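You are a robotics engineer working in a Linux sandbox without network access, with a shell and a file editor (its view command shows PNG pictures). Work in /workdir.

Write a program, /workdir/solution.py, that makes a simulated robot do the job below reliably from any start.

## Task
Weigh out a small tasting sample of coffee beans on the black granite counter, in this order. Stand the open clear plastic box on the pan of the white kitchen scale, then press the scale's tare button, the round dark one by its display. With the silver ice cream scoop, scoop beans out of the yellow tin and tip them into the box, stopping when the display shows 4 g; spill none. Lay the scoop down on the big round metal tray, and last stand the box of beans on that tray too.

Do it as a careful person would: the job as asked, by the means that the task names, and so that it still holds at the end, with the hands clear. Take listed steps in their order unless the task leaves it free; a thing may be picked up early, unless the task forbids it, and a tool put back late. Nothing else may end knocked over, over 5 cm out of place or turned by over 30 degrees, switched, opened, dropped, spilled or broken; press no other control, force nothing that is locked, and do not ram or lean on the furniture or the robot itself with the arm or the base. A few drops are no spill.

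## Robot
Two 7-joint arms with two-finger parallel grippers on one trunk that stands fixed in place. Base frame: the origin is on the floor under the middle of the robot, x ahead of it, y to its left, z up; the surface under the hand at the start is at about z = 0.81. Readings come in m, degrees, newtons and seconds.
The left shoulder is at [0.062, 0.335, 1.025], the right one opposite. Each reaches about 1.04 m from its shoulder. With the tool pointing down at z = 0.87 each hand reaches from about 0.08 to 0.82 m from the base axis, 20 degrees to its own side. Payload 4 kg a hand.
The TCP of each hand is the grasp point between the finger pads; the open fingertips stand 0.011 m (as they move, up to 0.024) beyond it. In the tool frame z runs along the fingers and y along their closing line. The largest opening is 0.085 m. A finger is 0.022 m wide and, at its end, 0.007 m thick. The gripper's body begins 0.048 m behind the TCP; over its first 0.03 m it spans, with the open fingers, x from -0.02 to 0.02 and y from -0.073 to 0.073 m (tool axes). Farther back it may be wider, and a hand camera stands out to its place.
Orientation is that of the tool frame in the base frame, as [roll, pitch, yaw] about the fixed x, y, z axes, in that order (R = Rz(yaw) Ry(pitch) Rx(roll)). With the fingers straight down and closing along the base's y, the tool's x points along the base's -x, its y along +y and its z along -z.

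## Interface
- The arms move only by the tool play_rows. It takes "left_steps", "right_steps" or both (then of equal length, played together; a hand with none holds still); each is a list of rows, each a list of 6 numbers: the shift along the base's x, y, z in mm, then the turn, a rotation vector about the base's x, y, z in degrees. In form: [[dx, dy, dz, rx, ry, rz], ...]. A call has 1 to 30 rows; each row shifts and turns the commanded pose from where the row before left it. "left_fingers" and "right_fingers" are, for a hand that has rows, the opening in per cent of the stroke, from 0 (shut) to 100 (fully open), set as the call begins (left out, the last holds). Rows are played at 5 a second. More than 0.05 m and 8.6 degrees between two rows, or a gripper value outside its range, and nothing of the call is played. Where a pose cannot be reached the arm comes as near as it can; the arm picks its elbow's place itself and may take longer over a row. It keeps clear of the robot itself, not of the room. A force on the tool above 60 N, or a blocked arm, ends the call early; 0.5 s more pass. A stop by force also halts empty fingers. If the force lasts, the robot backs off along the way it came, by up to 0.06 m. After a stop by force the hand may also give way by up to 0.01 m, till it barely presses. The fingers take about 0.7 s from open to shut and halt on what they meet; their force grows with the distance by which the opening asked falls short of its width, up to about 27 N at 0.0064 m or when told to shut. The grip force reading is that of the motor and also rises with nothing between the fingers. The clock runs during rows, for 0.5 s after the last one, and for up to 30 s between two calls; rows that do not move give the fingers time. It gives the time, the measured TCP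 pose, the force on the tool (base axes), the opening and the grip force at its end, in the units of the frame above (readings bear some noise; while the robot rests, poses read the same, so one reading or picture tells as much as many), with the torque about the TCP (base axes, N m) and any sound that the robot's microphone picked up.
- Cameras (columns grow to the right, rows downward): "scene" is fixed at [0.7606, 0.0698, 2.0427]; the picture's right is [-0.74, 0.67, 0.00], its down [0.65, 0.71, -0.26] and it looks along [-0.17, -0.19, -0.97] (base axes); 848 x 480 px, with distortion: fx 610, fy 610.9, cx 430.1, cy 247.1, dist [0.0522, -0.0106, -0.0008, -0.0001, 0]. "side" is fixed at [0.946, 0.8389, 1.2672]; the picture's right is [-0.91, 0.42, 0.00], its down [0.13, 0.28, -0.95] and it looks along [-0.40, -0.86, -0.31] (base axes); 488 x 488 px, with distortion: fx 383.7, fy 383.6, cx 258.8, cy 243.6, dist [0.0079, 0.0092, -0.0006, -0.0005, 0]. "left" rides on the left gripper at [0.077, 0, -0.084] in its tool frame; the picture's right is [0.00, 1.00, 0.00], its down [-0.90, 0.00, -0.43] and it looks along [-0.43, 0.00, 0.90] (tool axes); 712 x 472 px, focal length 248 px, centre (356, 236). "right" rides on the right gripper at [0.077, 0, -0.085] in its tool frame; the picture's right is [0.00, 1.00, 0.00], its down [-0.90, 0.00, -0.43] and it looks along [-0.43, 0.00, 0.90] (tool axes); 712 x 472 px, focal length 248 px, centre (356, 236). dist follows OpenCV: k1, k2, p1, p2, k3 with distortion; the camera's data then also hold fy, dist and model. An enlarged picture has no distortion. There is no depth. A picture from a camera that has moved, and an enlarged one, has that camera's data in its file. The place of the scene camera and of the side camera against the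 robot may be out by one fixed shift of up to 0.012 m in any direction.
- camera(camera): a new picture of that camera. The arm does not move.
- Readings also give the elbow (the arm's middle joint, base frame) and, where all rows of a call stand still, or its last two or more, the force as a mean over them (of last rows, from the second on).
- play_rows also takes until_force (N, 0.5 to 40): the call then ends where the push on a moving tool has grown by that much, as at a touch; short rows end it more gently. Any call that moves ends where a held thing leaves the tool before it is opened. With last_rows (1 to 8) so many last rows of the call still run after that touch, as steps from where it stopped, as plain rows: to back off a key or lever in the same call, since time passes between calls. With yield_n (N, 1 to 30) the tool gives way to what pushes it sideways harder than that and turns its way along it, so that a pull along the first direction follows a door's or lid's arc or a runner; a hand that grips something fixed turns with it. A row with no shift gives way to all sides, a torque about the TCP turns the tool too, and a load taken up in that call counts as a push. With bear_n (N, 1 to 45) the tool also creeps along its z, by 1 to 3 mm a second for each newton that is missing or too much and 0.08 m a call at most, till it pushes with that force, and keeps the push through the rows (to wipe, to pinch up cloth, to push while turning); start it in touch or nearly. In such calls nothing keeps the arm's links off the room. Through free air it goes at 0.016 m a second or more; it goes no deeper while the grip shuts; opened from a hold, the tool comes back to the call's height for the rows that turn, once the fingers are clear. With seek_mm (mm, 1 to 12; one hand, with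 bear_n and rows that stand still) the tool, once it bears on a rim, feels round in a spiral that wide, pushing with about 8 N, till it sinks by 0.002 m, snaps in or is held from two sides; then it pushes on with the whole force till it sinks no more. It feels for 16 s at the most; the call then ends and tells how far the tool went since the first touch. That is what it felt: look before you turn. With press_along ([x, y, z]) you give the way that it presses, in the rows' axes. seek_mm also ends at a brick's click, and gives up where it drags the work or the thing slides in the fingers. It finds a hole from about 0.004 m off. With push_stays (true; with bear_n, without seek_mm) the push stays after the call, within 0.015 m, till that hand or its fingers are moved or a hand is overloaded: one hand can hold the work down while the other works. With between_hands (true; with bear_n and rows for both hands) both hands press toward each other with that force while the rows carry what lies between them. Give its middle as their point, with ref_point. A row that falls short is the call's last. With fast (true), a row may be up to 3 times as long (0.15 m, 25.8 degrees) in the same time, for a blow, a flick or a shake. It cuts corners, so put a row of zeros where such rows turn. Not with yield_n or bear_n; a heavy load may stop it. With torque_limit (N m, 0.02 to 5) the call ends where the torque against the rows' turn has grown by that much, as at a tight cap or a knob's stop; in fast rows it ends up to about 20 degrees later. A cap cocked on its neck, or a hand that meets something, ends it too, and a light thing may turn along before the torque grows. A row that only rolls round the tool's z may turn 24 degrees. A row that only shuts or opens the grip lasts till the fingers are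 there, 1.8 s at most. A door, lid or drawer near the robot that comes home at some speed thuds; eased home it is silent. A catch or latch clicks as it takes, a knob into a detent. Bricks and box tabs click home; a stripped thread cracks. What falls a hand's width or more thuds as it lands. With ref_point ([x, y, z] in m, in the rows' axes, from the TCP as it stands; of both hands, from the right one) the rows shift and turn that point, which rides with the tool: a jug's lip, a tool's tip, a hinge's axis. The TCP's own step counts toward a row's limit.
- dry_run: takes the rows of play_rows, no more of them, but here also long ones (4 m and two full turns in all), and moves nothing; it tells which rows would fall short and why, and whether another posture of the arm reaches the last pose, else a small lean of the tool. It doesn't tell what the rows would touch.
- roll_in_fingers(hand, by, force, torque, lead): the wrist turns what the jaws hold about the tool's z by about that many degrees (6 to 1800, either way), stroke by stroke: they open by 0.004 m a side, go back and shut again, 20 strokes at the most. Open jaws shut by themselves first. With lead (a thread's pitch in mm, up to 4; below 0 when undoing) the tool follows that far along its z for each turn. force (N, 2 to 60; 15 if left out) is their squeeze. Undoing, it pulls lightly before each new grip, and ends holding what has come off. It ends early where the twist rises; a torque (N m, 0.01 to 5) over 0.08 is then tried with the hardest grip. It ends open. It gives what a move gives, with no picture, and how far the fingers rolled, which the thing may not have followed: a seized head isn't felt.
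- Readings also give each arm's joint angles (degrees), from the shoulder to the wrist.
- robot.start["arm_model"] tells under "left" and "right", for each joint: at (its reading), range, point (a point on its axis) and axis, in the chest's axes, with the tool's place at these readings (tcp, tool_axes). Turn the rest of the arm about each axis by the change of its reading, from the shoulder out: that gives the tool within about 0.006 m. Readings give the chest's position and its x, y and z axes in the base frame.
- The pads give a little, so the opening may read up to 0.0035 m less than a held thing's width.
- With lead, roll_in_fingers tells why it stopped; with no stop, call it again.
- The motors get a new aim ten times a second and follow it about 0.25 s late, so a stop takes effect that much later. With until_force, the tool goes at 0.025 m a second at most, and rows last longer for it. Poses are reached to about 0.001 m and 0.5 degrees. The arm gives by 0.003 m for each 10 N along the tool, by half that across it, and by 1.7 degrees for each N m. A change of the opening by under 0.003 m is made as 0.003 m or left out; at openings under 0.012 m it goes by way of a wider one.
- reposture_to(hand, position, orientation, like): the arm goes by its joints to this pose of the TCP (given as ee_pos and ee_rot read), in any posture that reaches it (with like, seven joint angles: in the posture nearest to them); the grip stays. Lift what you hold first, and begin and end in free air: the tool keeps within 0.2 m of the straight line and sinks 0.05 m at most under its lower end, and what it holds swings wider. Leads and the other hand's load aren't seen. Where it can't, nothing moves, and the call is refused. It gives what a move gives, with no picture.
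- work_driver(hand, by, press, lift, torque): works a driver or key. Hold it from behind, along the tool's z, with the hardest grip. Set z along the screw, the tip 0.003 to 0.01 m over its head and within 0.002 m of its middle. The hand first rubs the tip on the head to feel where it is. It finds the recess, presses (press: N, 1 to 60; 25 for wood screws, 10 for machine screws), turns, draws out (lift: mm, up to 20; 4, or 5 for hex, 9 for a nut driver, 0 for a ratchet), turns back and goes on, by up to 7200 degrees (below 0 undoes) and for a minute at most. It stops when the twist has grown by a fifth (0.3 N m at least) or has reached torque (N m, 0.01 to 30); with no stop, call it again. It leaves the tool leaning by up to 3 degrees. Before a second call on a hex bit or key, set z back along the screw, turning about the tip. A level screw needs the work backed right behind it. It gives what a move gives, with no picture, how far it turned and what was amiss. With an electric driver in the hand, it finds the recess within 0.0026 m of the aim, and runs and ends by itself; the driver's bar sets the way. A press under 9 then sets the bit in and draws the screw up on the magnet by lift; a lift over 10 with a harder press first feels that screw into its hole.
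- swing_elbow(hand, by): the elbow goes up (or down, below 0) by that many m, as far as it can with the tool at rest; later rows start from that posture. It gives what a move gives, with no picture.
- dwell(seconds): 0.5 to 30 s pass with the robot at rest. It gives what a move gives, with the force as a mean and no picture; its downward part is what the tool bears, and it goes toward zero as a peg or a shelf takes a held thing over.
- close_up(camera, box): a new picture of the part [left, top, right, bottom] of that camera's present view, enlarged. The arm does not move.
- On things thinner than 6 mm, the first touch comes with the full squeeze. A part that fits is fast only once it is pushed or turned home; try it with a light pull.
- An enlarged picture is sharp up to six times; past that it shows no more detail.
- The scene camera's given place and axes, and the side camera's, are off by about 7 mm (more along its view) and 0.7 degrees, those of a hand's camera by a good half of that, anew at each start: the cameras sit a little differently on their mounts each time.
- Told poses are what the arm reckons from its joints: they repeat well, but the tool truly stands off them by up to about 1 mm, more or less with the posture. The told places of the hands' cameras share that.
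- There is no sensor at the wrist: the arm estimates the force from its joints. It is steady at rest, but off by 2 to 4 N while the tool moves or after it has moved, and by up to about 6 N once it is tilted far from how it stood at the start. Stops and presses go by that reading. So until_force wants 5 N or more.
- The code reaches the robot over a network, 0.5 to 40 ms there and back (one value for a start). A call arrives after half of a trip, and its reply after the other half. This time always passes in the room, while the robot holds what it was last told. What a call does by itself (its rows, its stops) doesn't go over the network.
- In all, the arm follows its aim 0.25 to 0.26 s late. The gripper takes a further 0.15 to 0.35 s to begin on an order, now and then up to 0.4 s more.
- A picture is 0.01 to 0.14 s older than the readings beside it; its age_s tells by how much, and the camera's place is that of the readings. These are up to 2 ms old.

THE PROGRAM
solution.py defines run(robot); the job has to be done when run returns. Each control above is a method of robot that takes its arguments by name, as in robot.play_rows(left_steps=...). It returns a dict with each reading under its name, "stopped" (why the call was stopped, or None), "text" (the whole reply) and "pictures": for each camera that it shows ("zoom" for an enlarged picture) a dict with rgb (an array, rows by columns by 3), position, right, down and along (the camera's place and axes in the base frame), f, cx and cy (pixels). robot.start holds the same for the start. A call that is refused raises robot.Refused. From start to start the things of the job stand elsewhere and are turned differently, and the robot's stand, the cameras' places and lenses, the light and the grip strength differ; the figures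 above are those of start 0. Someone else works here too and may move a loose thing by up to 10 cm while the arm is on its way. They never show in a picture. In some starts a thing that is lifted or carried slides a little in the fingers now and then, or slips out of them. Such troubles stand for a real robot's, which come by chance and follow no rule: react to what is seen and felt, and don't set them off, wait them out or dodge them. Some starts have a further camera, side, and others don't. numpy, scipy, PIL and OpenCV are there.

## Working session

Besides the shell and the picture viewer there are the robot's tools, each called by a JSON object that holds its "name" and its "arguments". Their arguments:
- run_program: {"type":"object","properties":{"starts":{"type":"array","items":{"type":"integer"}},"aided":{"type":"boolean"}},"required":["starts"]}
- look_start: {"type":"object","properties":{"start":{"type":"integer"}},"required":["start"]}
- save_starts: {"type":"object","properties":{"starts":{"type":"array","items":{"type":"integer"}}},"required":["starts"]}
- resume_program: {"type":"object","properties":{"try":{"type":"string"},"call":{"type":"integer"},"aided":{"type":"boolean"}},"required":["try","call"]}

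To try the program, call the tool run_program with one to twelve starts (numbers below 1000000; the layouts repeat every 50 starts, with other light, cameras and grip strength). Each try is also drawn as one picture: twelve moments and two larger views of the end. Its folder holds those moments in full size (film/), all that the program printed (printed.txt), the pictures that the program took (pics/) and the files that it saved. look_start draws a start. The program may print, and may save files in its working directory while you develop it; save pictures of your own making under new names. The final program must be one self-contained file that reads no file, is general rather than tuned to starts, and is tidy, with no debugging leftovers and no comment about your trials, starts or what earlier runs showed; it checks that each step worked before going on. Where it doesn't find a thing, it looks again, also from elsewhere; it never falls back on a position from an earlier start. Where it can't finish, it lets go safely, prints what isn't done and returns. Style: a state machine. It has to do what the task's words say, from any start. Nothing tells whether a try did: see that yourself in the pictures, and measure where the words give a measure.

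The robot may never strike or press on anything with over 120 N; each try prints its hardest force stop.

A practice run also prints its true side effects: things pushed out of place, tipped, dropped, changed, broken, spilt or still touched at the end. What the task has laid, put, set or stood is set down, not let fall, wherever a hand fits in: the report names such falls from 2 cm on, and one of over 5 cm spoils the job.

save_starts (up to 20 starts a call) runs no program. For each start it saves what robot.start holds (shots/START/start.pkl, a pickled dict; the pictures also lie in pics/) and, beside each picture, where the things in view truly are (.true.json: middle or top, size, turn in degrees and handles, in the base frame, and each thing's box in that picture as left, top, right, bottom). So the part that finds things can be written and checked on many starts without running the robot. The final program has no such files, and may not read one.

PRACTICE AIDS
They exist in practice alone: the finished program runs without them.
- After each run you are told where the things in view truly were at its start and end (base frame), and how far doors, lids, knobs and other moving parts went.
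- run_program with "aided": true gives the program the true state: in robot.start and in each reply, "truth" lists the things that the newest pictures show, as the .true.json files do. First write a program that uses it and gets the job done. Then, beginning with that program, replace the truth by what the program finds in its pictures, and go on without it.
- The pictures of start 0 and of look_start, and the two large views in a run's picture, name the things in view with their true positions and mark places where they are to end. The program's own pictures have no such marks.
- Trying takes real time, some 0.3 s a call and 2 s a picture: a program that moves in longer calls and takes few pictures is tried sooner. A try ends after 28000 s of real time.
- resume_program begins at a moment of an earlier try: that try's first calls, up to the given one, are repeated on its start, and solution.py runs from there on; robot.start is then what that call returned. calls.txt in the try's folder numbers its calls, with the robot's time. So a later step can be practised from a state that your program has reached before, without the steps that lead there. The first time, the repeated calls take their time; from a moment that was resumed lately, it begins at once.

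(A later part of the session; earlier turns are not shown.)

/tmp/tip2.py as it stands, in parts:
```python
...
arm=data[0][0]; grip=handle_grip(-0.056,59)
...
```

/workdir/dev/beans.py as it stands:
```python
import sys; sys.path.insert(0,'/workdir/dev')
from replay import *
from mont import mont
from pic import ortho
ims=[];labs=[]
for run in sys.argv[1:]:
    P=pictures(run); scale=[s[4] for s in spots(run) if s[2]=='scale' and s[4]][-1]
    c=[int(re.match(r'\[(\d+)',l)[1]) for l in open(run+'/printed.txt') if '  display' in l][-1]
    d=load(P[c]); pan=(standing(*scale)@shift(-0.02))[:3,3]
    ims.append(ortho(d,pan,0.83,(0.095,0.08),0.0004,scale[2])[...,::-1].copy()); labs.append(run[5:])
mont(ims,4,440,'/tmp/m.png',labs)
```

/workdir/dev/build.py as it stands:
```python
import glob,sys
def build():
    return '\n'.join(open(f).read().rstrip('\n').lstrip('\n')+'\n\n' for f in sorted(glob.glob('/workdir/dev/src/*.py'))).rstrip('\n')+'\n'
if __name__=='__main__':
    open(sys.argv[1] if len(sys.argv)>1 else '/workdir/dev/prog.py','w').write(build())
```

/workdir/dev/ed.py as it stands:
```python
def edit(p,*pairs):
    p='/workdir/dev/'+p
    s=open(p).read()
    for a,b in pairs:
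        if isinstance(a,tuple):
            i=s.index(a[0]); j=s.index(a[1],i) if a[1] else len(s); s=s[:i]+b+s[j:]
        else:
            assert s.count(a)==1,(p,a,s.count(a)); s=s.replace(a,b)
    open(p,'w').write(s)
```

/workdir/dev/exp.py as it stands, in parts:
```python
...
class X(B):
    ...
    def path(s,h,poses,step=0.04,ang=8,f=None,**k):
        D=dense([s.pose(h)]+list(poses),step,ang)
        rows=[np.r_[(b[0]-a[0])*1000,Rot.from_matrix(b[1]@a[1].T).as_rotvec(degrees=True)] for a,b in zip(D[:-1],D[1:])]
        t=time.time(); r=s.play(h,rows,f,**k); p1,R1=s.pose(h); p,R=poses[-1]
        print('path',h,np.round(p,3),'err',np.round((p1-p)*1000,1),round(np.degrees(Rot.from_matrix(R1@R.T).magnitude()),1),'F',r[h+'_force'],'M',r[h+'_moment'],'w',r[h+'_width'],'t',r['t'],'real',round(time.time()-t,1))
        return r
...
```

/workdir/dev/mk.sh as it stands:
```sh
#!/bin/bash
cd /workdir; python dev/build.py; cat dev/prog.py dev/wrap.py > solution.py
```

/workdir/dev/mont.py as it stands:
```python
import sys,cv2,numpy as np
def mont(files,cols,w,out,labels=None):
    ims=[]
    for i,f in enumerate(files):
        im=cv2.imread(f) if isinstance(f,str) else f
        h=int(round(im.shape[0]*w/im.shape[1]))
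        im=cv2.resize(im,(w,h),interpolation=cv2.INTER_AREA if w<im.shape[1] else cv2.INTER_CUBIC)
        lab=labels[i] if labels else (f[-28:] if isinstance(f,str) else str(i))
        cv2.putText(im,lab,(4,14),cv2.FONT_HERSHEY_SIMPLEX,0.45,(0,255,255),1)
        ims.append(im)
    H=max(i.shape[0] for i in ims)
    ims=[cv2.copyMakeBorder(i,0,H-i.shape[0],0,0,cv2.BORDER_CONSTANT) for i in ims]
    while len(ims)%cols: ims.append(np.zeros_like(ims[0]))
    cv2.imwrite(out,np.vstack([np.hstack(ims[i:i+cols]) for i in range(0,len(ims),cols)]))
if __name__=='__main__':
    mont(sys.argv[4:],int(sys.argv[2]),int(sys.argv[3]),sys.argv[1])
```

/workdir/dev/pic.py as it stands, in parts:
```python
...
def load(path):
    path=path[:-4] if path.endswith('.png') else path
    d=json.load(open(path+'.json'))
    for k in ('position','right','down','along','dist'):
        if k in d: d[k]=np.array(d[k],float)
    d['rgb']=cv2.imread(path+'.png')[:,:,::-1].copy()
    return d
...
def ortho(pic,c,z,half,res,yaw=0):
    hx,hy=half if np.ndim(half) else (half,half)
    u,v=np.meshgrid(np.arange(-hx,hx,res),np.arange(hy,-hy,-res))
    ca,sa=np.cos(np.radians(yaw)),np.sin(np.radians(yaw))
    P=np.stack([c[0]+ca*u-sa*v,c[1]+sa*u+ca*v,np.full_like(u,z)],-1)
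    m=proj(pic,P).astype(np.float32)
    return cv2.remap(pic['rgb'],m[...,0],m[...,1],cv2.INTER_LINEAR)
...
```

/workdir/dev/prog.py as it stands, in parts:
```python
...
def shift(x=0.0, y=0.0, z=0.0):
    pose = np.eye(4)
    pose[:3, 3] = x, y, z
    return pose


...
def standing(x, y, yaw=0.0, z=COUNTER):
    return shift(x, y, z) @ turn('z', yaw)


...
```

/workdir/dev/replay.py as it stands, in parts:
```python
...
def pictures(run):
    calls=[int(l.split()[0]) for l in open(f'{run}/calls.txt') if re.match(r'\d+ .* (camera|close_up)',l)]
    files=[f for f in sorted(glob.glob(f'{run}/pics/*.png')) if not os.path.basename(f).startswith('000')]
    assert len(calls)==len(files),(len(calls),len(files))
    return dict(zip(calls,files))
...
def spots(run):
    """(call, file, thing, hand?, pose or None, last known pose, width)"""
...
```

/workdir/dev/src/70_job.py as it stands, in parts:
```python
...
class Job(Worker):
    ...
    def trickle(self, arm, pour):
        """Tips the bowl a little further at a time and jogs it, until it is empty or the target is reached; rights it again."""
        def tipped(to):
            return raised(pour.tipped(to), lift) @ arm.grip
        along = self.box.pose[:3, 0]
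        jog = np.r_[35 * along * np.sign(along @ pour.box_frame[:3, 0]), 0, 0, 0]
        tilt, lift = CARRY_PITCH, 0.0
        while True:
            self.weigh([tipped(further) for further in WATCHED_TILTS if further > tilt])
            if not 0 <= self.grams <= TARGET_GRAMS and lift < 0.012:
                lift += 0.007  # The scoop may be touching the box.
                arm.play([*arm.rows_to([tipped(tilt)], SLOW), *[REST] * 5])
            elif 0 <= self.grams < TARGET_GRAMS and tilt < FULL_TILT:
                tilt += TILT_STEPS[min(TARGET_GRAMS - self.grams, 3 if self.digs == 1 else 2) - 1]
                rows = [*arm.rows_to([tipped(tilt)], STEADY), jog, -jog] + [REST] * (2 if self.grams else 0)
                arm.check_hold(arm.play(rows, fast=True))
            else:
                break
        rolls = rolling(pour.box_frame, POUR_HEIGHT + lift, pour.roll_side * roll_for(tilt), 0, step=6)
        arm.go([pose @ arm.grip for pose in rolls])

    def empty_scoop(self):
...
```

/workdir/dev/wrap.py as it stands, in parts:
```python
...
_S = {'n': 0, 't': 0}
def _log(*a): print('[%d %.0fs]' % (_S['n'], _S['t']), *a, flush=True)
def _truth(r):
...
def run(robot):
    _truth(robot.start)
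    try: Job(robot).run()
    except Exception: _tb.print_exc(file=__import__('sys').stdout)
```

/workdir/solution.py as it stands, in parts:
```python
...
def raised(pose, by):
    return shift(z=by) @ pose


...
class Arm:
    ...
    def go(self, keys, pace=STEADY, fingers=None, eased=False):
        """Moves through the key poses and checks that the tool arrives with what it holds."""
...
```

View /tmp/m.png

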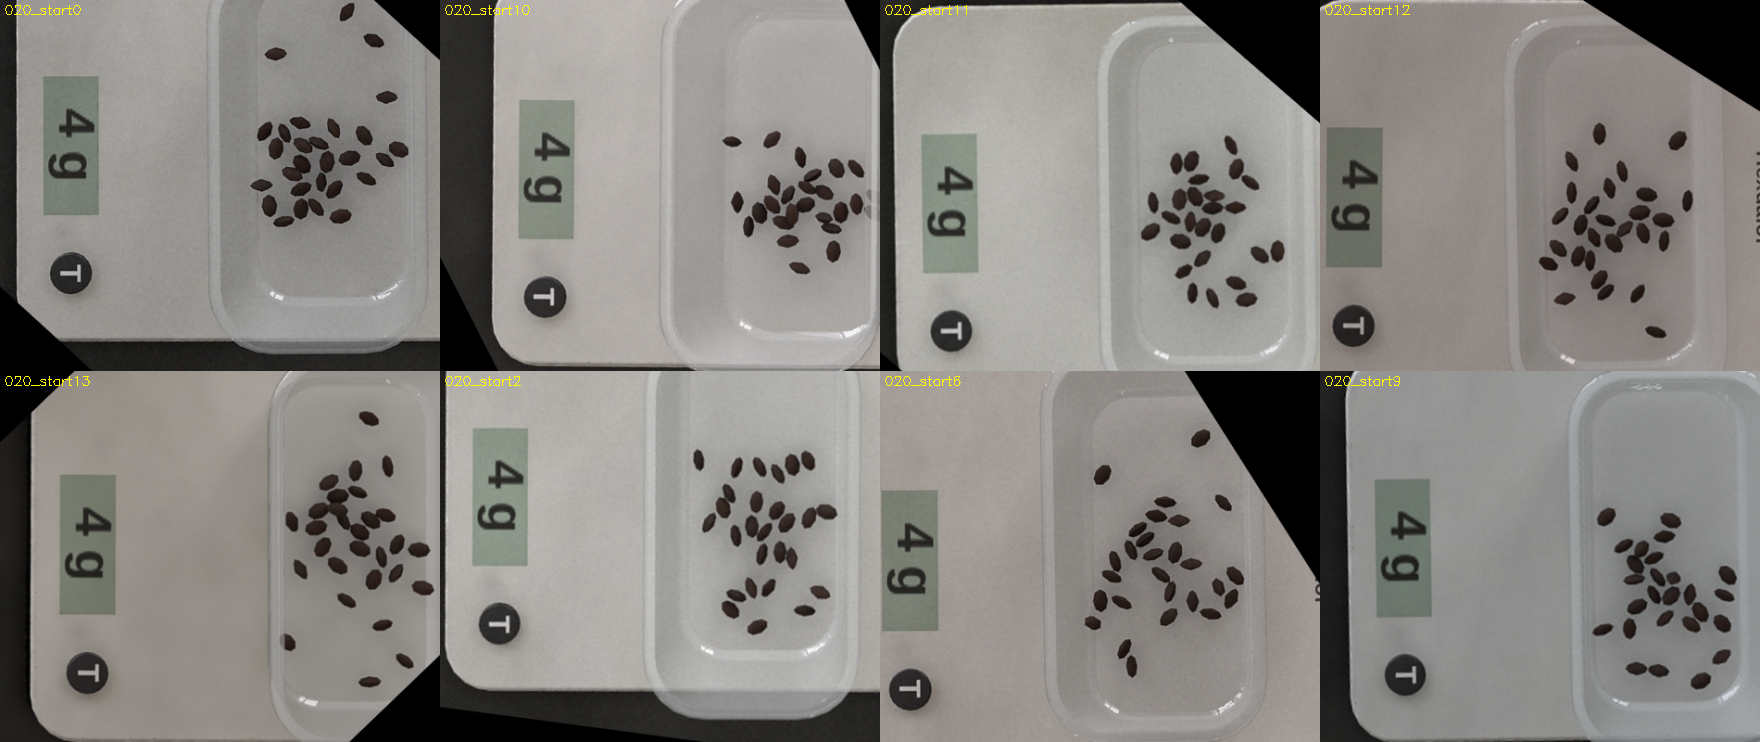

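```bash
cd /workdir; grep -n "display scene 20" -B12 -A3 runs/020_start6/printed.txt | cut -c1-160; ls runs/020_start6/pics | tail -32 | grep png | tr '\n' ' '; cat dev/replay.py | head -40
```

```text
143-[135 216s]   display scene 3
144-[137 218s]   display scene 3
145-[139 219s]   display scene 3
146-[141 221s]   display scene 3
147-[143 222s]   display scene 3
148-[145 224s]   display scene 3
149-[147 226s]   display scene 3
150-[149 227s]   display scene 3
151-[151 229s]   display scene 4
152-[153 230s]   display scene 4
153-[155 231s]   display scene 4
154-[156 233s]   go left [513  10 960] off 0.7 mm 0.2 w 26.9 q [ 18  22 -22 106  24  24 -21]
155:[157 233s]   display scene 20
156-[158 235s]   go left [ 513   10 1031] off 1.4 mm 0.1 w 26.9 q [ 14  18 -28  99  17  36 -15]
157-[158 235s] STATE empty_scoop cpu 27.5
158-[159 242s]   go left [ 290  161 1031] off 1.5 mm 0.3 w 26.9 q [  42   -1  -26  119   32   70 -111]
179_zoom.png 181_zoom.png 184_zoom.png 187_left.png 189_zoom.png 200_zoom.png 202_zoom.png 204_zoom.png 206_zoom.png 207_scene.png 217_right.png 223_right.png 228_scene.png 230_right.png 236_right.png 242_scene.png """Maps a run's log to its pictures."""
import sys,re,glob,os
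sys.path.insert(0,'/workdir/dev')
import numpy as np
from pic import load
import prog as S
from prog import *
def pictures(run):
    calls=[int(l.split()[0]) for l in open(f'{run}/calls.txt') if re.match(r'\d+ .* (camera|close_up)',l)]
    files=[f for f in sorted(glob.glob(f'{run}/pics/*.png')) if not os.path.basename(f).startswith('000')]
    assert len(calls)==len(files),(len(calls),len(files))
    return dict(zip(calls,files))
def mounts(run):
    M={}
    for l in open(f'{run}/printed.txt'):
        m=re.search(r'mount (\w+) \d+ \[(.*?)\] \[(.*?)\]',l)
        if m: M[m[1]]=nudge(np.r_[np.array(m[2].split(),float)/1000,np.array(m[3].split(','),float)])
    return M
def spots(run):
    """(call, file, thing, hand?, pose or None, last known pose, width)"""
    P=pictures(run); last={}; out=[]; w={'left':85,'right':85}
    for l in open(f'{run}/printed.txt'):
        m=re.search(r'go (left|right) .* w ([\d.]+)',l)
        if m: w[m[1]]=float(m[2])
        m=re.match(r'\[(\d+) \d+s\]\s+spot (\w+) (hand|fixed) (NOT SEEN|\((.*?)\))',l)
        if m and int(m[1]) in P:
            p=tuple(map(float,m[5].split())) if m[5] else None
            f=P[int(m[1])]; cam=f[:-4].split('_')[-1]
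            out.append((int(m[1]),f,m[2],m[3]=='hand',p,last.get(m[2]),w.get(cam,0)/1000))
            if p: last[m[2]]=p
    return out
if __name__=='__main__':
    for run in sys.argv[1:]:
        for s in spots(run):
            if s[4] is None or s[2]=='box': print(s)
```

```bash
cd /workdir; python - <<'E'
import sys; sys.path.insert(0,'dev')
from replay import *
from mont import mont
P=pictures('runs/020_start6')
import cv2
ks=[149,151,155,157]
mont([cv2.imread(P[k]) for k in ks],2,800,'/tmp/m.png',[str(k) for k in ks])
E
```

```text
(no output)
```

View /tmp/m.png

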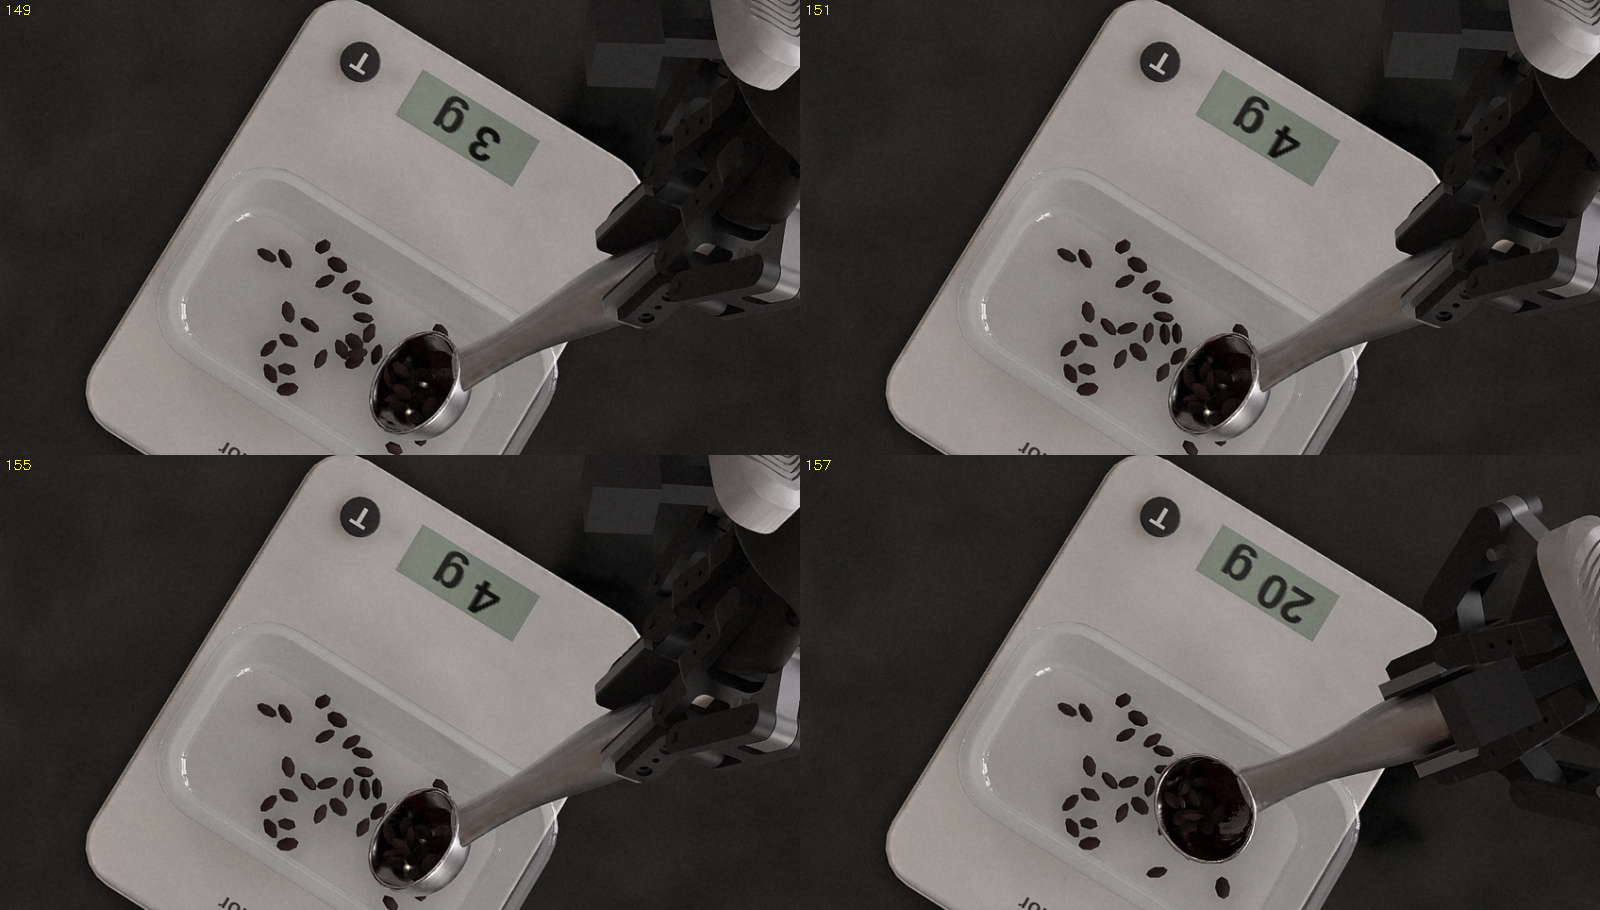

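```bash
cd /workdir; grep "grip \|STATE" runs/020_start6/printed.txt | cut -c1-160; for r in runs/020_*; do echo $r $(grep "grip " $r/printed.txt | awk '{print $5}' | tr '\n' ' '); done
```

```text
[0 0s] STATE survey cpu 0.6
[23 60s] STATE box_to_scale cpu 10.4
[41 86s] STATE tare cpu 14.3
[50 96s] STATE fetch_tin cpu 17.1
[50 96s] STATE take_scoop cpu 17.6
[50 96s] STATE turn_scoop cpu 17.6
[60 118s] STATE take_scoop cpu 19.5
[65 126s] STATE dig cpu 20.3
[70 135s]   grip lean 59.2 [-56.4  -1.5  21.9] err [ 1.6 -2.   1. ]
[73 139s]   grip lean 59.5 [-53.6  -1.1  20.4] err [ 0.9 -3.4  2.7]
[76 146s]   grip lean 60.1 [-55.2  -1.2  22.1] err [ 1.1 -2.6  2.4]
[76 146s] STATE pour cpu 21.1
[112 182s] STATE dig cpu 23.9
[116 189s]   grip lean 67.5 [-57.8  -0.7  23.4] err [ 0.8 -2.7  1.3]
[119 194s]   grip lean 67.9 [-56.8  -1.3  21.7] err [ 0.5 -3.3  2.1]
[122 200s]   grip lean 65.5 [-56.4  -0.8  23.8] err [ 0.7 -2.2  2.2]
[122 200s] STATE pour cpu 24.8
[158 235s] STATE empty_scoop cpu 27.5
[162 245s]   grip lean 75.4 [-60.2   0.9  23.6] err [ 2.6  1.1 -0.2]
[171 273s]   grip lean 73.1 [-59.6   1.1  20.8] err [2.  0.9 3.2]
[172 274s] STATE check_weight cpu 31.5
[177 276s] STATE lay_scoop cpu 31.6
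[197 319s] STATE return_tin cpu 35.4
[197 319s] STATE box_to_tray cpu 35.4
[208 340s] STATE finish cpu 36.8
runs/020_start0 63.3 64.3 63.0 67.5 72.2 70.4 73.6 73.5
runs/020_start10 59.7 60.5 60.2 59.7 61.4 60.4 60.2 60.1
runs/020_start11 58.8 59.3 58.9 59.0 59.5 59.0 58.9 59.0
runs/020_start12 58.9 59.2 58.9 58.9 58.9
runs/020_start13 48.6 49.5 48.1 53.3 51.4
runs/020_start2 60.1 60.4 60.2 60.2 60.7 60.1 60.2 60.3
runs/020_start6 59.2 59.5 60.1 67.5 67.9 65.5 75.4 73.1
runs/020_start9 47.9 48.3 47.9 47.7 SEEN 47.5 48.0 47.5
```

```bash
cd /workdir; cat > dev/count.py <<'E'
import sys; sys.path.insert(0,'/workdir/dev')
from replay import *
from pic import ortho
import scipy.ndimage as ni
def beans(d,scale):
    pan=(standing(*scale)@shift(0.028))[:3,3]
    im=ortho(d,pan,0.834,(0.04,0.078),0.0003,scale[2]).astype(float).mean(-1)
    bg=np.median(im); m=(im<0.5*bg)&(im>0)
    m=ni.binary_opening(m,iterations=2)
    lab,n=ni.label(m); ar=np.array([(lab==i+1).sum() for i in range(n)])*0.09
    ar=ar[ar>18]
    return ar
if __name__=='__main__':
  for run in sys.argv[1:]:
    try:
        P=pictures(run); scale=[s[4] for s in spots(run) if s[2]=='scale' and s[4]][-1]
        L=[l for l in open(run+'/printed.txt') if '  display' in l][-1]
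        c=int(re.match(r'\[(\d+)',L)[1])
        ar=beans(load(P[c]),scale); one=np.median(ar[ar<80]) if (ar<80).sum()>3 else 52
        print(run,L.split()[-1],'blobs',len(ar),'one %.0f'%one,'n',sum(max(1,round(a/one*1.04)) for a in ar))
    except Exception as e: print(run,'?',repr(e)[:60])
E
python dev/count.py runs/01[4-7]_* runs/020_*
```

```text
runs/014_start1 0 blobs 0 one 52 n 0
runs/014_start12 4 blobs 26 one 33 n 26
runs/014_start3 0 blobs 0 one 52 n 0
runs/014_start8 4 blobs 22 one 33 n 25
runs/015_start16 4 blobs 26 one 33 n 28
runs/015_start19 4 blobs 25 one 35 n 26
runs/015_start22 4 blobs 22 one 36 n 26
runs/015_start3 4 blobs 27 one 36 n 29
runs/016_start313 4 blobs 20 one 34 n 26
runs/016_start363 4 blobs 26 one 36 n 29
runs/016_start57 4 blobs 28 one 36 n 28
runs/016_start75 4 blobs 24 one 34 n 26
runs/017_start0 2 blobs 19 one 36 n 20
runs/017_start1 4 blobs 20 one 39 n 21
runs/017_start2 2 blobs 18 one 32 n 60
runs/017_start4 4 blobs 25 one 35 n 34
runs/017_start5 4 blobs 25 one 31 n 32
runs/017_start6 4 blobs 17 one 32 n 25
runs/017_start7 4 blobs 13 one 48 n 15
runs/017_start8 4 blobs 24 one 37 n 26
runs/020_start0 4 blobs 26 one 36 n 45
runs/020_start10 4 blobs 19 one 34 n 25
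runs/020_start11 4 blobs 22 one 36 n 27
runs/020_start12 4 blobs 24 one 32 n 28
runs/020_start13 4 blobs 23 one 31 n 33
runs/020_start2 4 blobs 24 one 33 n 56
runs/020_start6 4 blobs 22 one 32 n 22
runs/020_start9 4 blobs 23 one 35 n 26
```

```bash
cd /workdir/dev; python - <<'E'
from ed import edit
edit('src/70_job.py',
 ('''        arm.go([pose @ arm.grip for pose in rolls])
''','''        arm.go([raised(pose, by) @ arm.grip for pose, by in zip(rolls, np.linspace(0, 0.012, len(rolls)))])
'''))
edit('wrap.py',
 ("def _log(*a): print('[%d %.0fs]' % (_S['n'], _S['t']), *a, flush=True)",
  "import builtins as _bi\ndef _file(*a):\n    with open('devlog.txt', 'a') as f: _bi.print(*a, file=f)\ndef print(*a): _file(*a); _bi.print(*a, flush=True)\ndef _log(*a): _file('[%d %.0fs]' % (_S['n'], _S['t']), *a)"),
 ("except Exception: _tb.print_exc(file=__import__('sys').stdout)","except Exception: print(_tb.format_exc())"))
E
cat > post.sh <<'E'
#!/bin/bash
# summary of a batch: dev/post.sh 021
cd /workdir
for r in runs/$1_*; do f=$(find $r -name devlog.txt); [ -n "$f" ] && cp $f $r/printed.txt
echo "== $r $(grep -c 'FORECAST OFF' $r/printed.txt) off; grips $(grep 'grip ' $r/printed.txt | awk '{printf "%s ",$5}')"; grep -v "^\[" $r/printed.txt | cut -c1-200 | head; grep "sound" $r/printed.txt | cut -c1-170| head -4
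grep "STATE" $r/printed.txt | awk '{printf "%s ", $4}' | sed 's/survey box_to_scale tare fetch_tin/../; s/empty_scoop check_weight lay_scoop return_tin box_to_tray finish/../'; echo;  grep display $r/printed.txt | awk '{printf "%s", $5=="None"?"?":length($5)>1?"("$5")":$5}'; echo; done
E
chmod +x post.sh; cd ..; dev/mk.sh; cp solution.py dev/sol_021.py
```

```text
(no output)
```

{"name": "run_program", "arguments": {"starts": [64,65,67,68,70,71,73,74,76,77,78,79], "aided": true}}

```text
start 64: the program ran to its end; ended at 309 s after 185 calls; force stops 0; side effects: none; picture: runs/021_start64/film.png
truly, at the start (base frame, m): food box middle [0.412, -0.17, 0.84], turned -14.0 degrees; kitchen scale pan top [0.588, 0.001, 0.828], turned -90.0 degrees; kitchen scale tare button middle [0.484, -0.054, 0.829], slid to -0.0 (shut 0.0, open 0.002); ice cream scoop middle [0.504, 0.475, 0.823], turned -156.0 degrees; coffee bean tin middle [0.476, 0.23, 0.852], turned 3.0 degrees; serving tray middle [0.805, -0.533, 0.819], turned -137.0 degrees; kitchen scale middle [0.57, 0.001, 0.819], turned -90.0 degrees; lid middle [0.43, -0.399, 0.818], turned -90.0 degrees
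truly, at the end (base frame, m): food box middle [0.798, -0.525, 0.844], turned -101.0 degrees; kitchen scale pan top [0.588, 0.001, 0.828], turned -90.0 degrees; kitchen scale tare button middle [0.484, -0.054, 0.829], slid to -0.0 (shut 0.0, open 0.002); ice cream scoop middle [0.719, -0.484, 0.827], turned -100.0 degrees; coffee bean tin middle [0.475, 0.23, 0.852], turned 1.0 degrees; serving tray middle [0.805, -0.533, 0.819], turned -137.0 degrees; lid middle [0.43, -0.399, 0.818], turned -90.0 degrees
truly, parts that move: kitchen scale tare button slides from 0 (shut) to 2 (open) mm: -0 at the start, -0 to 1.5 on the way, -0 at the end; counter linen top drawer slides from 0 (shut) to 424 (open) mm: 0 at the start, 0 to 0 on the way, 0 at the end; counter linen middle drawer slides from 0 (shut) to 424 (open) mm: 0 at the start, 0 to 0 on the way, 0 at the end
Done.

start 65: the program ran to its end; ended at 386 s after 227 calls; force stops 0; side effects: none; picture: runs/021_start65/film.png
truly, at the start (base frame, m): food box middle [0.403, -0.162, 0.84], turned -1.0 degrees; kitchen scale pan top [0.549, 0.0, 0.828], turned -90.0 degrees; kitchen scale tare button middle [0.445, -0.055, 0.829], slid to -0.0 (shut 0.0, open 0.002); ice cream scoop middle [0.402, 0.372, 0.823], turned 102.0 degrees; coffee bean tin middle [0.663, 0.305, 0.852], turned 102.0 degrees; serving tray middle [0.811, -0.509, 0.819], turned -77.0 degrees; lid middle [0.391, -0.4, 0.818], turned -90.0 degrees; kitchen scale middle [0.531, 0.0, 0.819], turned -90.0 degrees
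truly, at the end (base frame, m): food box middle [0.808, -0.506, 0.844], turned -100.0 degrees; kitchen scale pan top [0.549, 0.0, 0.828], turned -90.0 degrees; kitchen scale tare button middle [0.445, -0.055, 0.829], slid to -0.0 (shut 0.0, open 0.002); ice cream scoop middle [0.723, -0.461, 0.827], turned -101.0 degrees; coffee bean tin middle [0.665, 0.306, 0.852], turned 106.0 degrees; serving tray middle [0.811, -0.509, 0.819], turned -77.0 degrees; lid middle [0.391, -0.4, 0.818], turned -90.0 degrees
truly, parts that move: kitchen scale tare button slides from 0 (shut) to 2 (open) mm: -0 at the start, -0 to 1.5 on the way, -0 at the end; counter linen top drawer slides from 0 (shut) to 424 (open) mm: 0 at the start, 0 to 0 on the way, 0 at the end; counter linen middle drawer slides from 0 (shut) to 424 (open) mm: 0 at the start, 0 to 0 on the way, 0 at the end
dig: the scoop slipped out of the left hand
dig: the scoop slipped out of the left hand
turn_scoop: the scoop slipped out of the left hand
lay_scoop: the scoop slipped out of the left hand
lay_scoop: the scoop slipped out of the right hand
Done.

start 67: the program ran to its end; ended at 316 s after 200 calls; force stops 0; side effects: none; picture: runs/021_start67/film.png
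truly, at the start (base frame, m): food box middle [0.395, -0.242, 0.84], turned 136.0 degrees; kitchen scale pan top [0.588, -0.045, 0.828], turned -90.0 degrees; kitchen scale tare button middle [0.484, -0.1, 0.829], slid to -0.0 (shut 0.0, open 0.002); ice cream scoop middle [0.453, 0.508, 0.823], turned -91.0 degrees; coffee bean tin middle [0.47, 0.189, 0.852], turned -74.0 degrees; serving tray middle [0.777, -0.508, 0.819], turned -146.0 degrees; lid middle [0.43, -0.445, 0.818], turned -90.0 degrees; kitchen scale middle [0.57, -0.045, 0.819], turned -90.0 degrees
truly, at the end (base frame, m): food box middle [0.776, -0.503, 0.844], turned 100.0 degrees; kitchen scale pan top [0.588, -0.045, 0.828], turned -90.0 degrees; kitchen scale tare button middle [0.484, -0.1, 0.829], slid to -0.0 (shut 0.0, open 0.002); ice cream scoop middle [0.692, -0.53, 0.827], turned -79.0 degrees; coffee bean tin middle [0.472, 0.188, 0.852], turned -76.0 degrees; serving tray middle [0.777, -0.508, 0.819], turned -146.0 degrees; lid middle [0.43, -0.445, 0.818], turned -90.0 degrees
truly, parts that move: kitchen scale tare button slides from 0 (shut) to 2 (open) mm: -0 at the start, -0 to 1.5 on the way, -0 at the end; counter linen top drawer slides from 0 (shut) to 424 (open) mm: 0 at the start, 0 to 0 on the way, 0 at the end; counter linen middle drawer slides from 0 (shut) to 424 (open) mm: 0 at the start, 0 to 0 on the way, 0 at the end
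dig: the scoop slipped out of the left hand
Done.

start 68: the program ran to its end; ended at 256 s after 149 calls; force stops 0; side effects: none; picture: runs/021_start68/film.png
truly, at the start (base frame, m): food box middle [0.413, 0.045, 0.84], turned 7.0 degrees; kitchen scale pan top [0.588, 0.211, 0.828], turned -90.0 degrees; kitchen scale tare button middle [0.484, 0.156, 0.829], slid to -0.0 (shut 0.0, open 0.002); ice cream scoop middle [0.434, 0.654, 0.823], turned -170.0 degrees; coffee bean tin middle [0.547, 0.367, 0.852], turned 13.0 degrees; serving tray middle [0.74, -0.314, 0.819], turned -97.0 degrees; kitchen scale middle [0.57, 0.211, 0.819], turned -90.0 degrees; lid middle [0.43, -0.189, 0.818], turned -90.0 degrees
truly, at the end (base frame, m): food box middle [0.739, -0.316, 0.844], turned 80.0 degrees; kitchen scale pan top [0.588, 0.211, 0.828], turned -90.0 degrees; kitchen scale tare button middle [0.484, 0.156, 0.829], slid to -0.0 (shut 0.0, open 0.002); ice cream scoop middle [0.656, -0.269, 0.827], turned -100.0 degrees; coffee bean tin middle [0.549, 0.364, 0.852], turned 13.0 degrees; serving tray middle [0.74, -0.314, 0.819], turned -97.0 degrees
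truly, parts that move: kitchen scale tare button slides from 0 (shut) to 2 (open) mm: -0 at the start, -0 to 1.5 on the way, -0 at the end; counter linen top drawer slides from 0 (shut) to 424 (open) mm: 0 at the start, 0 to 0 on the way, 0 at the end; counter linen middle drawer slides from 0 (shut) to 424 (open) mm: 0 at the start, 0 to 0 on the way, 0 at the end
Done.

start 70: the program ran to its end; ended at 285 s after 166 calls; force stops 0; side effects: none; picture: runs/021_start70/film.png
truly, at the start (base frame, m): food box middle [0.487, -0.316, 0.84], turned -101.0 degrees; kitchen scale pan top [0.588, -0.125, 0.828], turned -90.0 degrees; kitchen scale tare button middle [0.484, -0.18, 0.829], slid to -0.0 (shut 0.0, open 0.002); ice cream scoop middle [0.475, 0.078, 0.823], turned 38.0 degrees; coffee bean tin middle [0.73, 0.055, 0.852], turned -15.0 degrees; serving tray middle [0.82, -0.6, 0.819], turned 179.0 degrees; lid middle [0.43, -0.525, 0.818], turned -90.0 degrees; kitchen scale middle [0.57, -0.125, 0.819], turned -90.0 degrees
truly, at the end (base frame, m): food box middle [0.819, -0.599, 0.844], turned -59.0 degrees; kitchen scale pan top [0.588, -0.125, 0.828], turned -90.0 degrees; kitchen scale tare button middle [0.484, -0.18, 0.829], slid to -0.0 (shut 0.0, open 0.002); ice cream scoop middle [0.727, -0.619, 0.827], turned -60.0 degrees; coffee bean tin middle [0.731, 0.053, 0.852], turned -17.0 degrees; serving tray middle [0.82, -0.6, 0.819], turned 179.0 degrees; lid middle [0.43, -0.525, 0.818], turned -90.0 degrees
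truly, parts that move: kitchen scale tare button slides from 0 (shut) to 2 (open) mm: -0 at the start, -0 to 1.6 on the way, -0 at the end
Done.

start 71: the program ran to its end; ended at 398 s after 265 calls; force stops 0; side effects: none; picture: runs/021_start71/film.png
truly, at the start (base frame, m): food box middle [0.516, -0.074, 0.84], turned 76.0 degrees; kitchen scale pan top [0.728, 0.0, 0.828], turned -90.0 degrees; kitchen scale tare button middle [0.624, -0.055, 0.829], slid to -0.0 (shut 0.0, open 0.002); ice cream scoop middle [0.631, 0.571, 0.823], turned 96.0 degrees; coffee bean tin middle [0.876, 0.244, 0.852], turned 163.0 degrees; serving tray middle [0.882, -0.403, 0.819], turned -73.0 degrees; lid middle [0.57, -0.4, 0.818], turned -90.0 degrees; kitchen scale middle [0.71, 0.0, 0.819], turned -90.0 degrees
truly, at the end (base frame, m): food box middle [0.941, -0.365, 0.844], turned -180.0 degrees; kitchen scale pan top [0.728, 0.0, 0.828], turned -90.0 degrees; kitchen scale tare button middle [0.624, -0.055, 0.829], slid to -0.0 (shut 0.0, open 0.002); ice cream scoop middle [0.805, -0.384, 0.827], turned -60.0 degrees; coffee bean tin middle [0.875, 0.238, 0.852], turned 158.0 degrees; serving tray middle [0.882, -0.403, 0.819], turned -73.0 degrees
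truly, parts that move: kitchen scale tare button slides from 0 (shut) to 2 (open) mm: -0 at the start, -0 to 1.4 on the way, -0 at the end; counter linen top drawer slides from 0 (shut) to 424 (open) mm: 0 at the start, 0 to 0 on the way, 0 at the end; counter linen middle drawer slides from 0 (shut) to 424 (open) mm: 0 at the start, 0 to 0 on the way, 0 at the end
Done.

start 73: the program ran to its end; ended at 252 s after 150 calls; force stops 0; side effects: none; picture: runs/021_start73/film.png
truly, at the start (base frame, m): food box middle [0.482, -0.022, 0.84], turned -79.0 degrees; kitchen scale pan top [0.588, 0.179, 0.828], turned -90.0 degrees; kitchen scale tare button middle [0.484, 0.124, 0.829], slid to -0.0 (shut 0.0, open 0.002); ice cream scoop middle [0.709, 0.381, 0.823], turned -165.0 degrees; coffee bean tin middle [0.429, 0.536, 0.852], turned -21.0 degrees; serving tray middle [0.793, -0.22, 0.819], turned -84.0 degrees; lid middle [0.43, -0.221, 0.818], turned -90.0 degrees; kitchen scale middle [0.57, 0.179, 0.819], turned -90.0 degrees
truly, at the end (base frame, m): food box middle [0.791, -0.216, 0.844], turned -100.0 degrees; kitchen scale pan top [0.588, 0.179, 0.828], turned -90.0 degrees; kitchen scale tare button middle [0.484, 0.124, 0.829], slid to -0.0 (shut 0.0, open 0.002); ice cream scoop middle [0.708, -0.173, 0.827], turned -100.0 degrees; coffee bean tin middle [0.43, 0.539, 0.852], turned -15.0 degrees; serving tray middle [0.793, -0.22, 0.819], turned -84.0 degrees
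truly, parts that move: kitchen scale tare button slides from 0 (shut) to 2 (open) mm: -0 at the start, -0 to 1.5 on the way, -0 at the end
Done.

start 74: the program ran to its end; ended at 240 s after 144 calls; force stops 0; side effects: none; picture: runs/021_start74/film.png
truly, at the start (base frame, m): food box middle [0.416, -0.038, 0.84], turned 33.0 degrees; kitchen scale pan top [0.588, 0.153, 0.828], turned -90.0 degrees; kitchen scale tare button middle [0.484, 0.098, 0.829], slid to -0.0 (shut 0.0, open 0.002); ice cream scoop middle [0.453, 0.466, 0.823], turned -95.0 degrees; coffee bean tin middle [0.588, 0.331, 0.852], turned -176.0 degrees; serving tray middle [0.834, -0.393, 0.819], turned 100.0 degrees; lid middle [0.43, -0.247, 0.818], turned -90.0 degrees; kitchen scale middle [0.57, 0.153, 0.819], turned -90.0 degrees
truly, at the end (base frame, m): food box middle [0.828, -0.324, 0.844], turned -60.0 degrees; kitchen scale pan top [0.588, 0.153, 0.828], turned -90.0 degrees; kitchen scale tare button middle [0.484, 0.098, 0.829], slid to -0.0 (shut 0.0, open 0.002); ice cream scoop middle [0.752, -0.377, 0.827], turned -60.0 degrees; coffee bean tin middle [0.59, 0.331, 0.852], turned -174.0 degrees; serving tray middle [0.834, -0.393, 0.819], turned 100.0 degrees
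truly, parts that move: kitchen scale tare button slides from 0 (shut) to 2 (open) mm: -0 at the start, -0 to 1.5 on the way, -0 at the end; counter linen top drawer slides from 0 (shut) to 424 (open) mm: 0 at the start, 0 to 0 on the way, 0 at the end; counter linen middle drawer slides from 0 (shut) to 424 (open) mm: 0 at the start, 0 to 0 on the way, 0 at the end
Done.

start 76: the program ran to its end; ended at 319 s after 191 calls; force stops 0; side effects: none; picture: runs/021_start76/film.png
truly, at the start (base frame, m): food box middle [0.395, 0.0, 0.84], turned 179.0 degrees; kitchen scale pan top [0.588, 0.18, 0.828], turned -90.0 degrees; kitchen scale tare button middle [0.484, 0.125, 0.829], slid to -0.0 (shut 0.0, open 0.002); ice cream scoop middle [0.446, 0.562, 0.823], turned -115.0 degrees; coffee bean tin middle [0.77, 0.466, 0.852], turned -167.0 degrees; serving tray middle [0.79, -0.24, 0.819], turned 85.0 degrees; lid middle [0.43, -0.22, 0.818], turned -90.0 degrees; kitchen scale middle [0.57, 0.18, 0.819], turned -90.0 degrees
truly, at the end (base frame, m): food box middle [0.788, -0.239, 0.844], turned -80.0 degrees; kitchen scale pan top [0.588, 0.18, 0.828], turned -90.0 degrees; kitchen scale tare button middle [0.484, 0.125, 0.829], slid to -0.0 (shut 0.0, open 0.002); ice cream scoop middle [0.696, -0.23, 0.827], turned -80.0 degrees; coffee bean tin middle [0.77, 0.464, 0.852], turned -166.0 degrees; serving tray middle [0.79, -0.24, 0.819], turned 85.0 degrees
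truly, parts that move: kitchen scale tare button slides from 0 (shut) to 2 (open) mm: -0 at the start, -0 to 1.5 on the way, -0 at the end; counter linen top drawer slides from 0 (shut) to 424 (open) mm: 0 at the start, 0 to 0 on the way, 0 at the end
Done.

start 77: the program ran to its end; ended at 310 s after 200 calls; force stops 0; side effects: none; picture: runs/021_start77/film.png
truly, at the start (base frame, m): food box middle [0.548, -0.173, 0.84], turned 21.0 degrees; kitchen scale pan top [0.706, 0.0, 0.828], turned -90.0 degrees; kitchen scale tare button middle [0.602, -0.055, 0.829], slid to -0.0 (shut 0.0, open 0.002); ice cream scoop middle [0.464, 0.431, 0.823], turned -85.0 degrees; coffee bean tin middle [0.459, 0.251, 0.852], turned -140.0 degrees; serving tray middle [0.848, -0.33, 0.819], turned -90.0 degrees; lid middle [0.548, -0.4, 0.818], turned -90.0 degrees; kitchen scale middle [0.688, 0.0, 0.819], turned -90.0 degrees
truly, at the end (base frame, m): food box middle [0.835, -0.268, 0.844], turned -80.0 degrees; kitchen scale pan top [0.706, 0.0, 0.828], turned -90.0 degrees; kitchen scale tare button middle [0.602, -0.055, 0.829], slid to -0.0 (shut 0.0, open 0.002); ice cream scoop middle [0.755, -0.349, 0.827], turned -60.0 degrees; coffee bean tin middle [0.46, 0.244, 0.852], turned -139.0 degrees; serving tray middle [0.848, -0.33, 0.819], turned -90.0 degrees
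truly, parts that move: kitchen scale tare button slides from 0 (shut) to 2 (open) mm: -0 at the start, -0 to 1.5 on the way, -0 at the end; counter linen top drawer slides from 0 (shut) to 424 (open) mm: 0 at the start, 0 to 0 on the way, 0 at the end; counter linen middle drawer slides from 0 (shut) to 424 (open) mm: 0 at the start, 0 to 0 on the way, 0 at the end
Done.

start 78: the program ran to its end; ended at 339 s after 213 calls; force stops 0; side effects: none; picture: runs/021_start78/film.png
truly, at the start (base frame, m): food box middle [0.395, -0.264, 0.84], turned 85.0 degrees; kitchen scale pan top [0.588, -0.139, 0.828], turned -90.0 degrees; kitchen scale tare button middle [0.484, -0.194, 0.829], slid to -0.0 (shut 0.0, open 0.002); ice cream scoop middle [0.42, 0.242, 0.823], turned 119.0 degrees; coffee bean tin middle [0.721, 0.107, 0.852], turned -125.0 degrees; serving tray middle [0.763, -0.474, 0.819], turned -4.0 degrees; lid middle [0.43, -0.539, 0.818], turned -90.0 degrees; kitchen scale middle [0.57, -0.139, 0.819], turned -90.0 degrees
truly, at the end (base frame, m): food box middle [0.762, -0.472, 0.844], turned 120.0 degrees; kitchen scale pan top [0.588, -0.139, 0.828], turned -90.0 degrees; kitchen scale tare button middle [0.484, -0.194, 0.829], slid to -0.0 (shut 0.0, open 0.002); ice cream scoop middle [0.67, -0.494, 0.827], turned -60.0 degrees; coffee bean tin middle [0.72, 0.108, 0.852], turned -126.0 degrees; serving tray middle [0.763, -0.474, 0.819], turned -4.0 degrees; lid middle [0.43, -0.539, 0.818], turned -90.0 degrees
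truly, parts that move: kitchen scale tare button slides from 0 (shut) to 2 (open) mm: -0 at the start, -0 to 1.5 on the way, -0 at the end; counter linen top drawer slides from 0 (shut) to 424 (open) mm: 0 at the start, 0 to 0 on the way, 0 at the end; counter linen middle drawer slides from 0 (shut) to 424 (open) mm: 0 at the start, 0 to 0 on the way, 0 at the end
Done.

start 79: the program ran to its end; ended at 365 s after 228 calls; force stops 0; side effects: none; picture: runs/021_start79/film.png
truly, at the start (base frame, m): food box middle [0.45, -0.401, 0.84], turned -90.0 degrees; kitchen scale pan top [0.588, -0.201, 0.828], turned -90.0 degrees; kitchen scale tare button middle [0.484, -0.256, 0.829], slid to -0.0 (shut 0.0, open 0.002); ice cream scoop middle [0.473, 0.193, 0.823], turned -128.0 degrees; coffee bean tin middle [0.747, -0.031, 0.852], turned 118.0 degrees; serving tray middle [0.827, -0.613, 0.819], turned -138.0 degrees; lid middle [0.43, -0.601, 0.818], turned -90.0 degrees; kitchen scale middle [0.57, -0.201, 0.819], turned -90.0 degrees
truly, at the end (base frame, m): food box middle [0.825, -0.615, 0.844], turned 100.0 degrees; kitchen scale pan top [0.588, -0.201, 0.828], turned -90.0 degrees; kitchen scale tare button middle [0.484, -0.256, 0.829], slid to -0.0 (shut 0.0, open 0.002); ice cream scoop middle [0.732, -0.601, 0.827], turned -80.0 degrees; coffee bean tin middle [0.748, -0.03, 0.852], turned 116.0 degrees; serving tray middle [0.827, -0.613, 0.819], turned -138.0 degrees; lid middle [0.43, -0.601, 0.818], turned -90.0 degrees
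truly, parts that move: kitchen scale tare button slides from 0 (shut) to 2 (open) mm: -0 at the start, -0 to 1.6 on the way, -0 at the end; counter linen top drawer slides from 0 (shut) to 424 (open) mm: 0 at the start, 0 to 0 on the way, 0 at the end; counter linen middle drawer slides from 0 (shut) to 424 (open) mm: 0 at the start, 0 to 0 on the way, 0 at the end
Done.
```

```bash
cd /workdir; dev/post.sh 021; python dev/beans.py runs/021_*
```

```text
== runs/021_start64 0 off; grips 58.4 60.4 58.9 57.8 59.5 58.7 62.7 60.8 
Done.
.. take_scoop turn_scoop take_scoop dig pour dig pour .. 

== runs/021_start65 4 off; grips 59.2 60.2 60.0 63.3 64.2 61.6 71.3 70.0 
dig: the scoop slipped out of the left hand
dig: the scoop slipped out of the left hand
turn_scoop: the scoop slipped out of the left hand
lay_scoop: the scoop slipped out of the left hand
lay_scoop: the scoop slipped out of the right hand
Done.
.. take_scoop dig recover dig take_scoop dig recover dig take_scoop turn_scoop recover turn_scoop take_scoop dig pour dig pour empty_scoop check_weight lay_scoop recover lay_scoop recover lay_scoop return_tin box_to_tray finish 

== runs/021_start67 1 off; grips 50.7 51.8 53.4 52.4 55.0 54.2 56.6 58.7 
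dig: the scoop slipped out of the left hand
Done.
.. take_scoop dig recover dig take_scoop dig pour dig pour .. 

== runs/021_start68 0 off; grips 64.0 64.4 64.0 63.9 63.8 
Done.
.. take_scoop turn_scoop take_scoop dig pour .. 

== runs/021_start70 0 off; grips 47.7 49.2 47.7 47.2 47.5 
Done.
.. take_scoop dig pour .. 

== runs/021_start71 0 off; grips 58.0 59.9 59.5 58.2 59.2 58.6 58.4 60.1 58.1 57.0 56.7 
Done.
.. take_scoop dig pour dig pour dig pour .. 

== runs/021_start73 0 off; grips 59.8 60.2 60.0 59.2 59.1 
Done.
.. take_scoop turn_scoop take_scoop dig pour .. 

== runs/021_start74 0 off; grips 50.0 50.6 49.8 50.2 50.2 
Done.
.. take_scoop dig pour .. 

== runs/021_start76 0 off; grips 59.2 60.5 59.3 58.2 59.8 58.2 58.7 57.5 
Done.
.. take_scoop turn_scoop take_scoop dig pour dig pour .. 

== runs/021_start77 0 off; grips 59.6 61.1 59.4 70.1 70.1 69.0 69.3 70.8 
Done.
.. take_scoop dig pour dig pour .. 

== runs/021_start78 0 off; grips 59.0 59.4 58.6 58.7 59.1 58.6 58.8 58.7 
Done.
.. take_scoop turn_scoop take_scoop dig pour dig pour .. 

== runs/021_start79 1 off; grips 59.6 59.6 59.4 59.2 59.9 59.3 59.7 59.8 
Done.
.. take_scoop dig pour dig pour .. 
awk: cmd. line:1: {printf "%s", $5=="None"?"?":length($5)>1?"("$5")":$5}
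awk: cmd. line:1:                                          ^ syntax error
awk: cmd. line:1: {printf "%s", $5=="None"?"?":length($5)>1?"("$5")":$5}
awk: cmd. line:1:                                          ^ syntax error
awk: cmd. line:1: {printf "%s", $5=="None"?"?":length($5)>1?"("$5")":$5}
awk: cmd. line:1:                                          ^ syntax error
awk: cmd. line:1: {printf "%s", $5=="None"?"?":length($5)>1?"("$5")":$5}
awk: cmd. line:1:                                          ^ syntax error
awk: cmd. line:1: {printf "%s", $5=="None"?"?":length($5)>1?"("$5")":$5}
awk: cmd. line:1:                                          ^ syntax error
awk: cmd. line:1: {printf "%s", $5=="None"?"?":length($5)>1?"("$5")":$5}
awk: cmd. line:1:                                          ^ syntax error
awk: cmd. line:1: {printf "%s", $5=="None"?"?":length($5)>1?"("$5")":$5}
awk: cmd. line:1:                                          ^ syntax error
awk: cmd. line:1: {printf "%s", $5=="None"?"?":length($5)>1?"("$5")":$5}
awk: cmd. line:1:                                          ^ syntax error
awk: cmd. line:1: {printf "%s", $5=="None"?"?":length($5)>1?"("$5")":$5}
awk: cmd. line:1:                                          ^ syntax error
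awk: cmd. line:1: {printf "%s", $5=="None"?"?":length($5)>1?"("$5")":$5}
awk: cmd. line:1:                                          ^ syntax error
awk: cmd. line:1: {printf "%s", $5=="None"?"?":length($5)>1?"("$5")":$5}
awk: cmd. line:1:                                          ^ syntax error
awk: cmd. line:1: {printf "%s", $5=="None"?"?":length($5)>1?"("$5")":$5}
awk: cmd. line:1:                                          ^ syntax error
```

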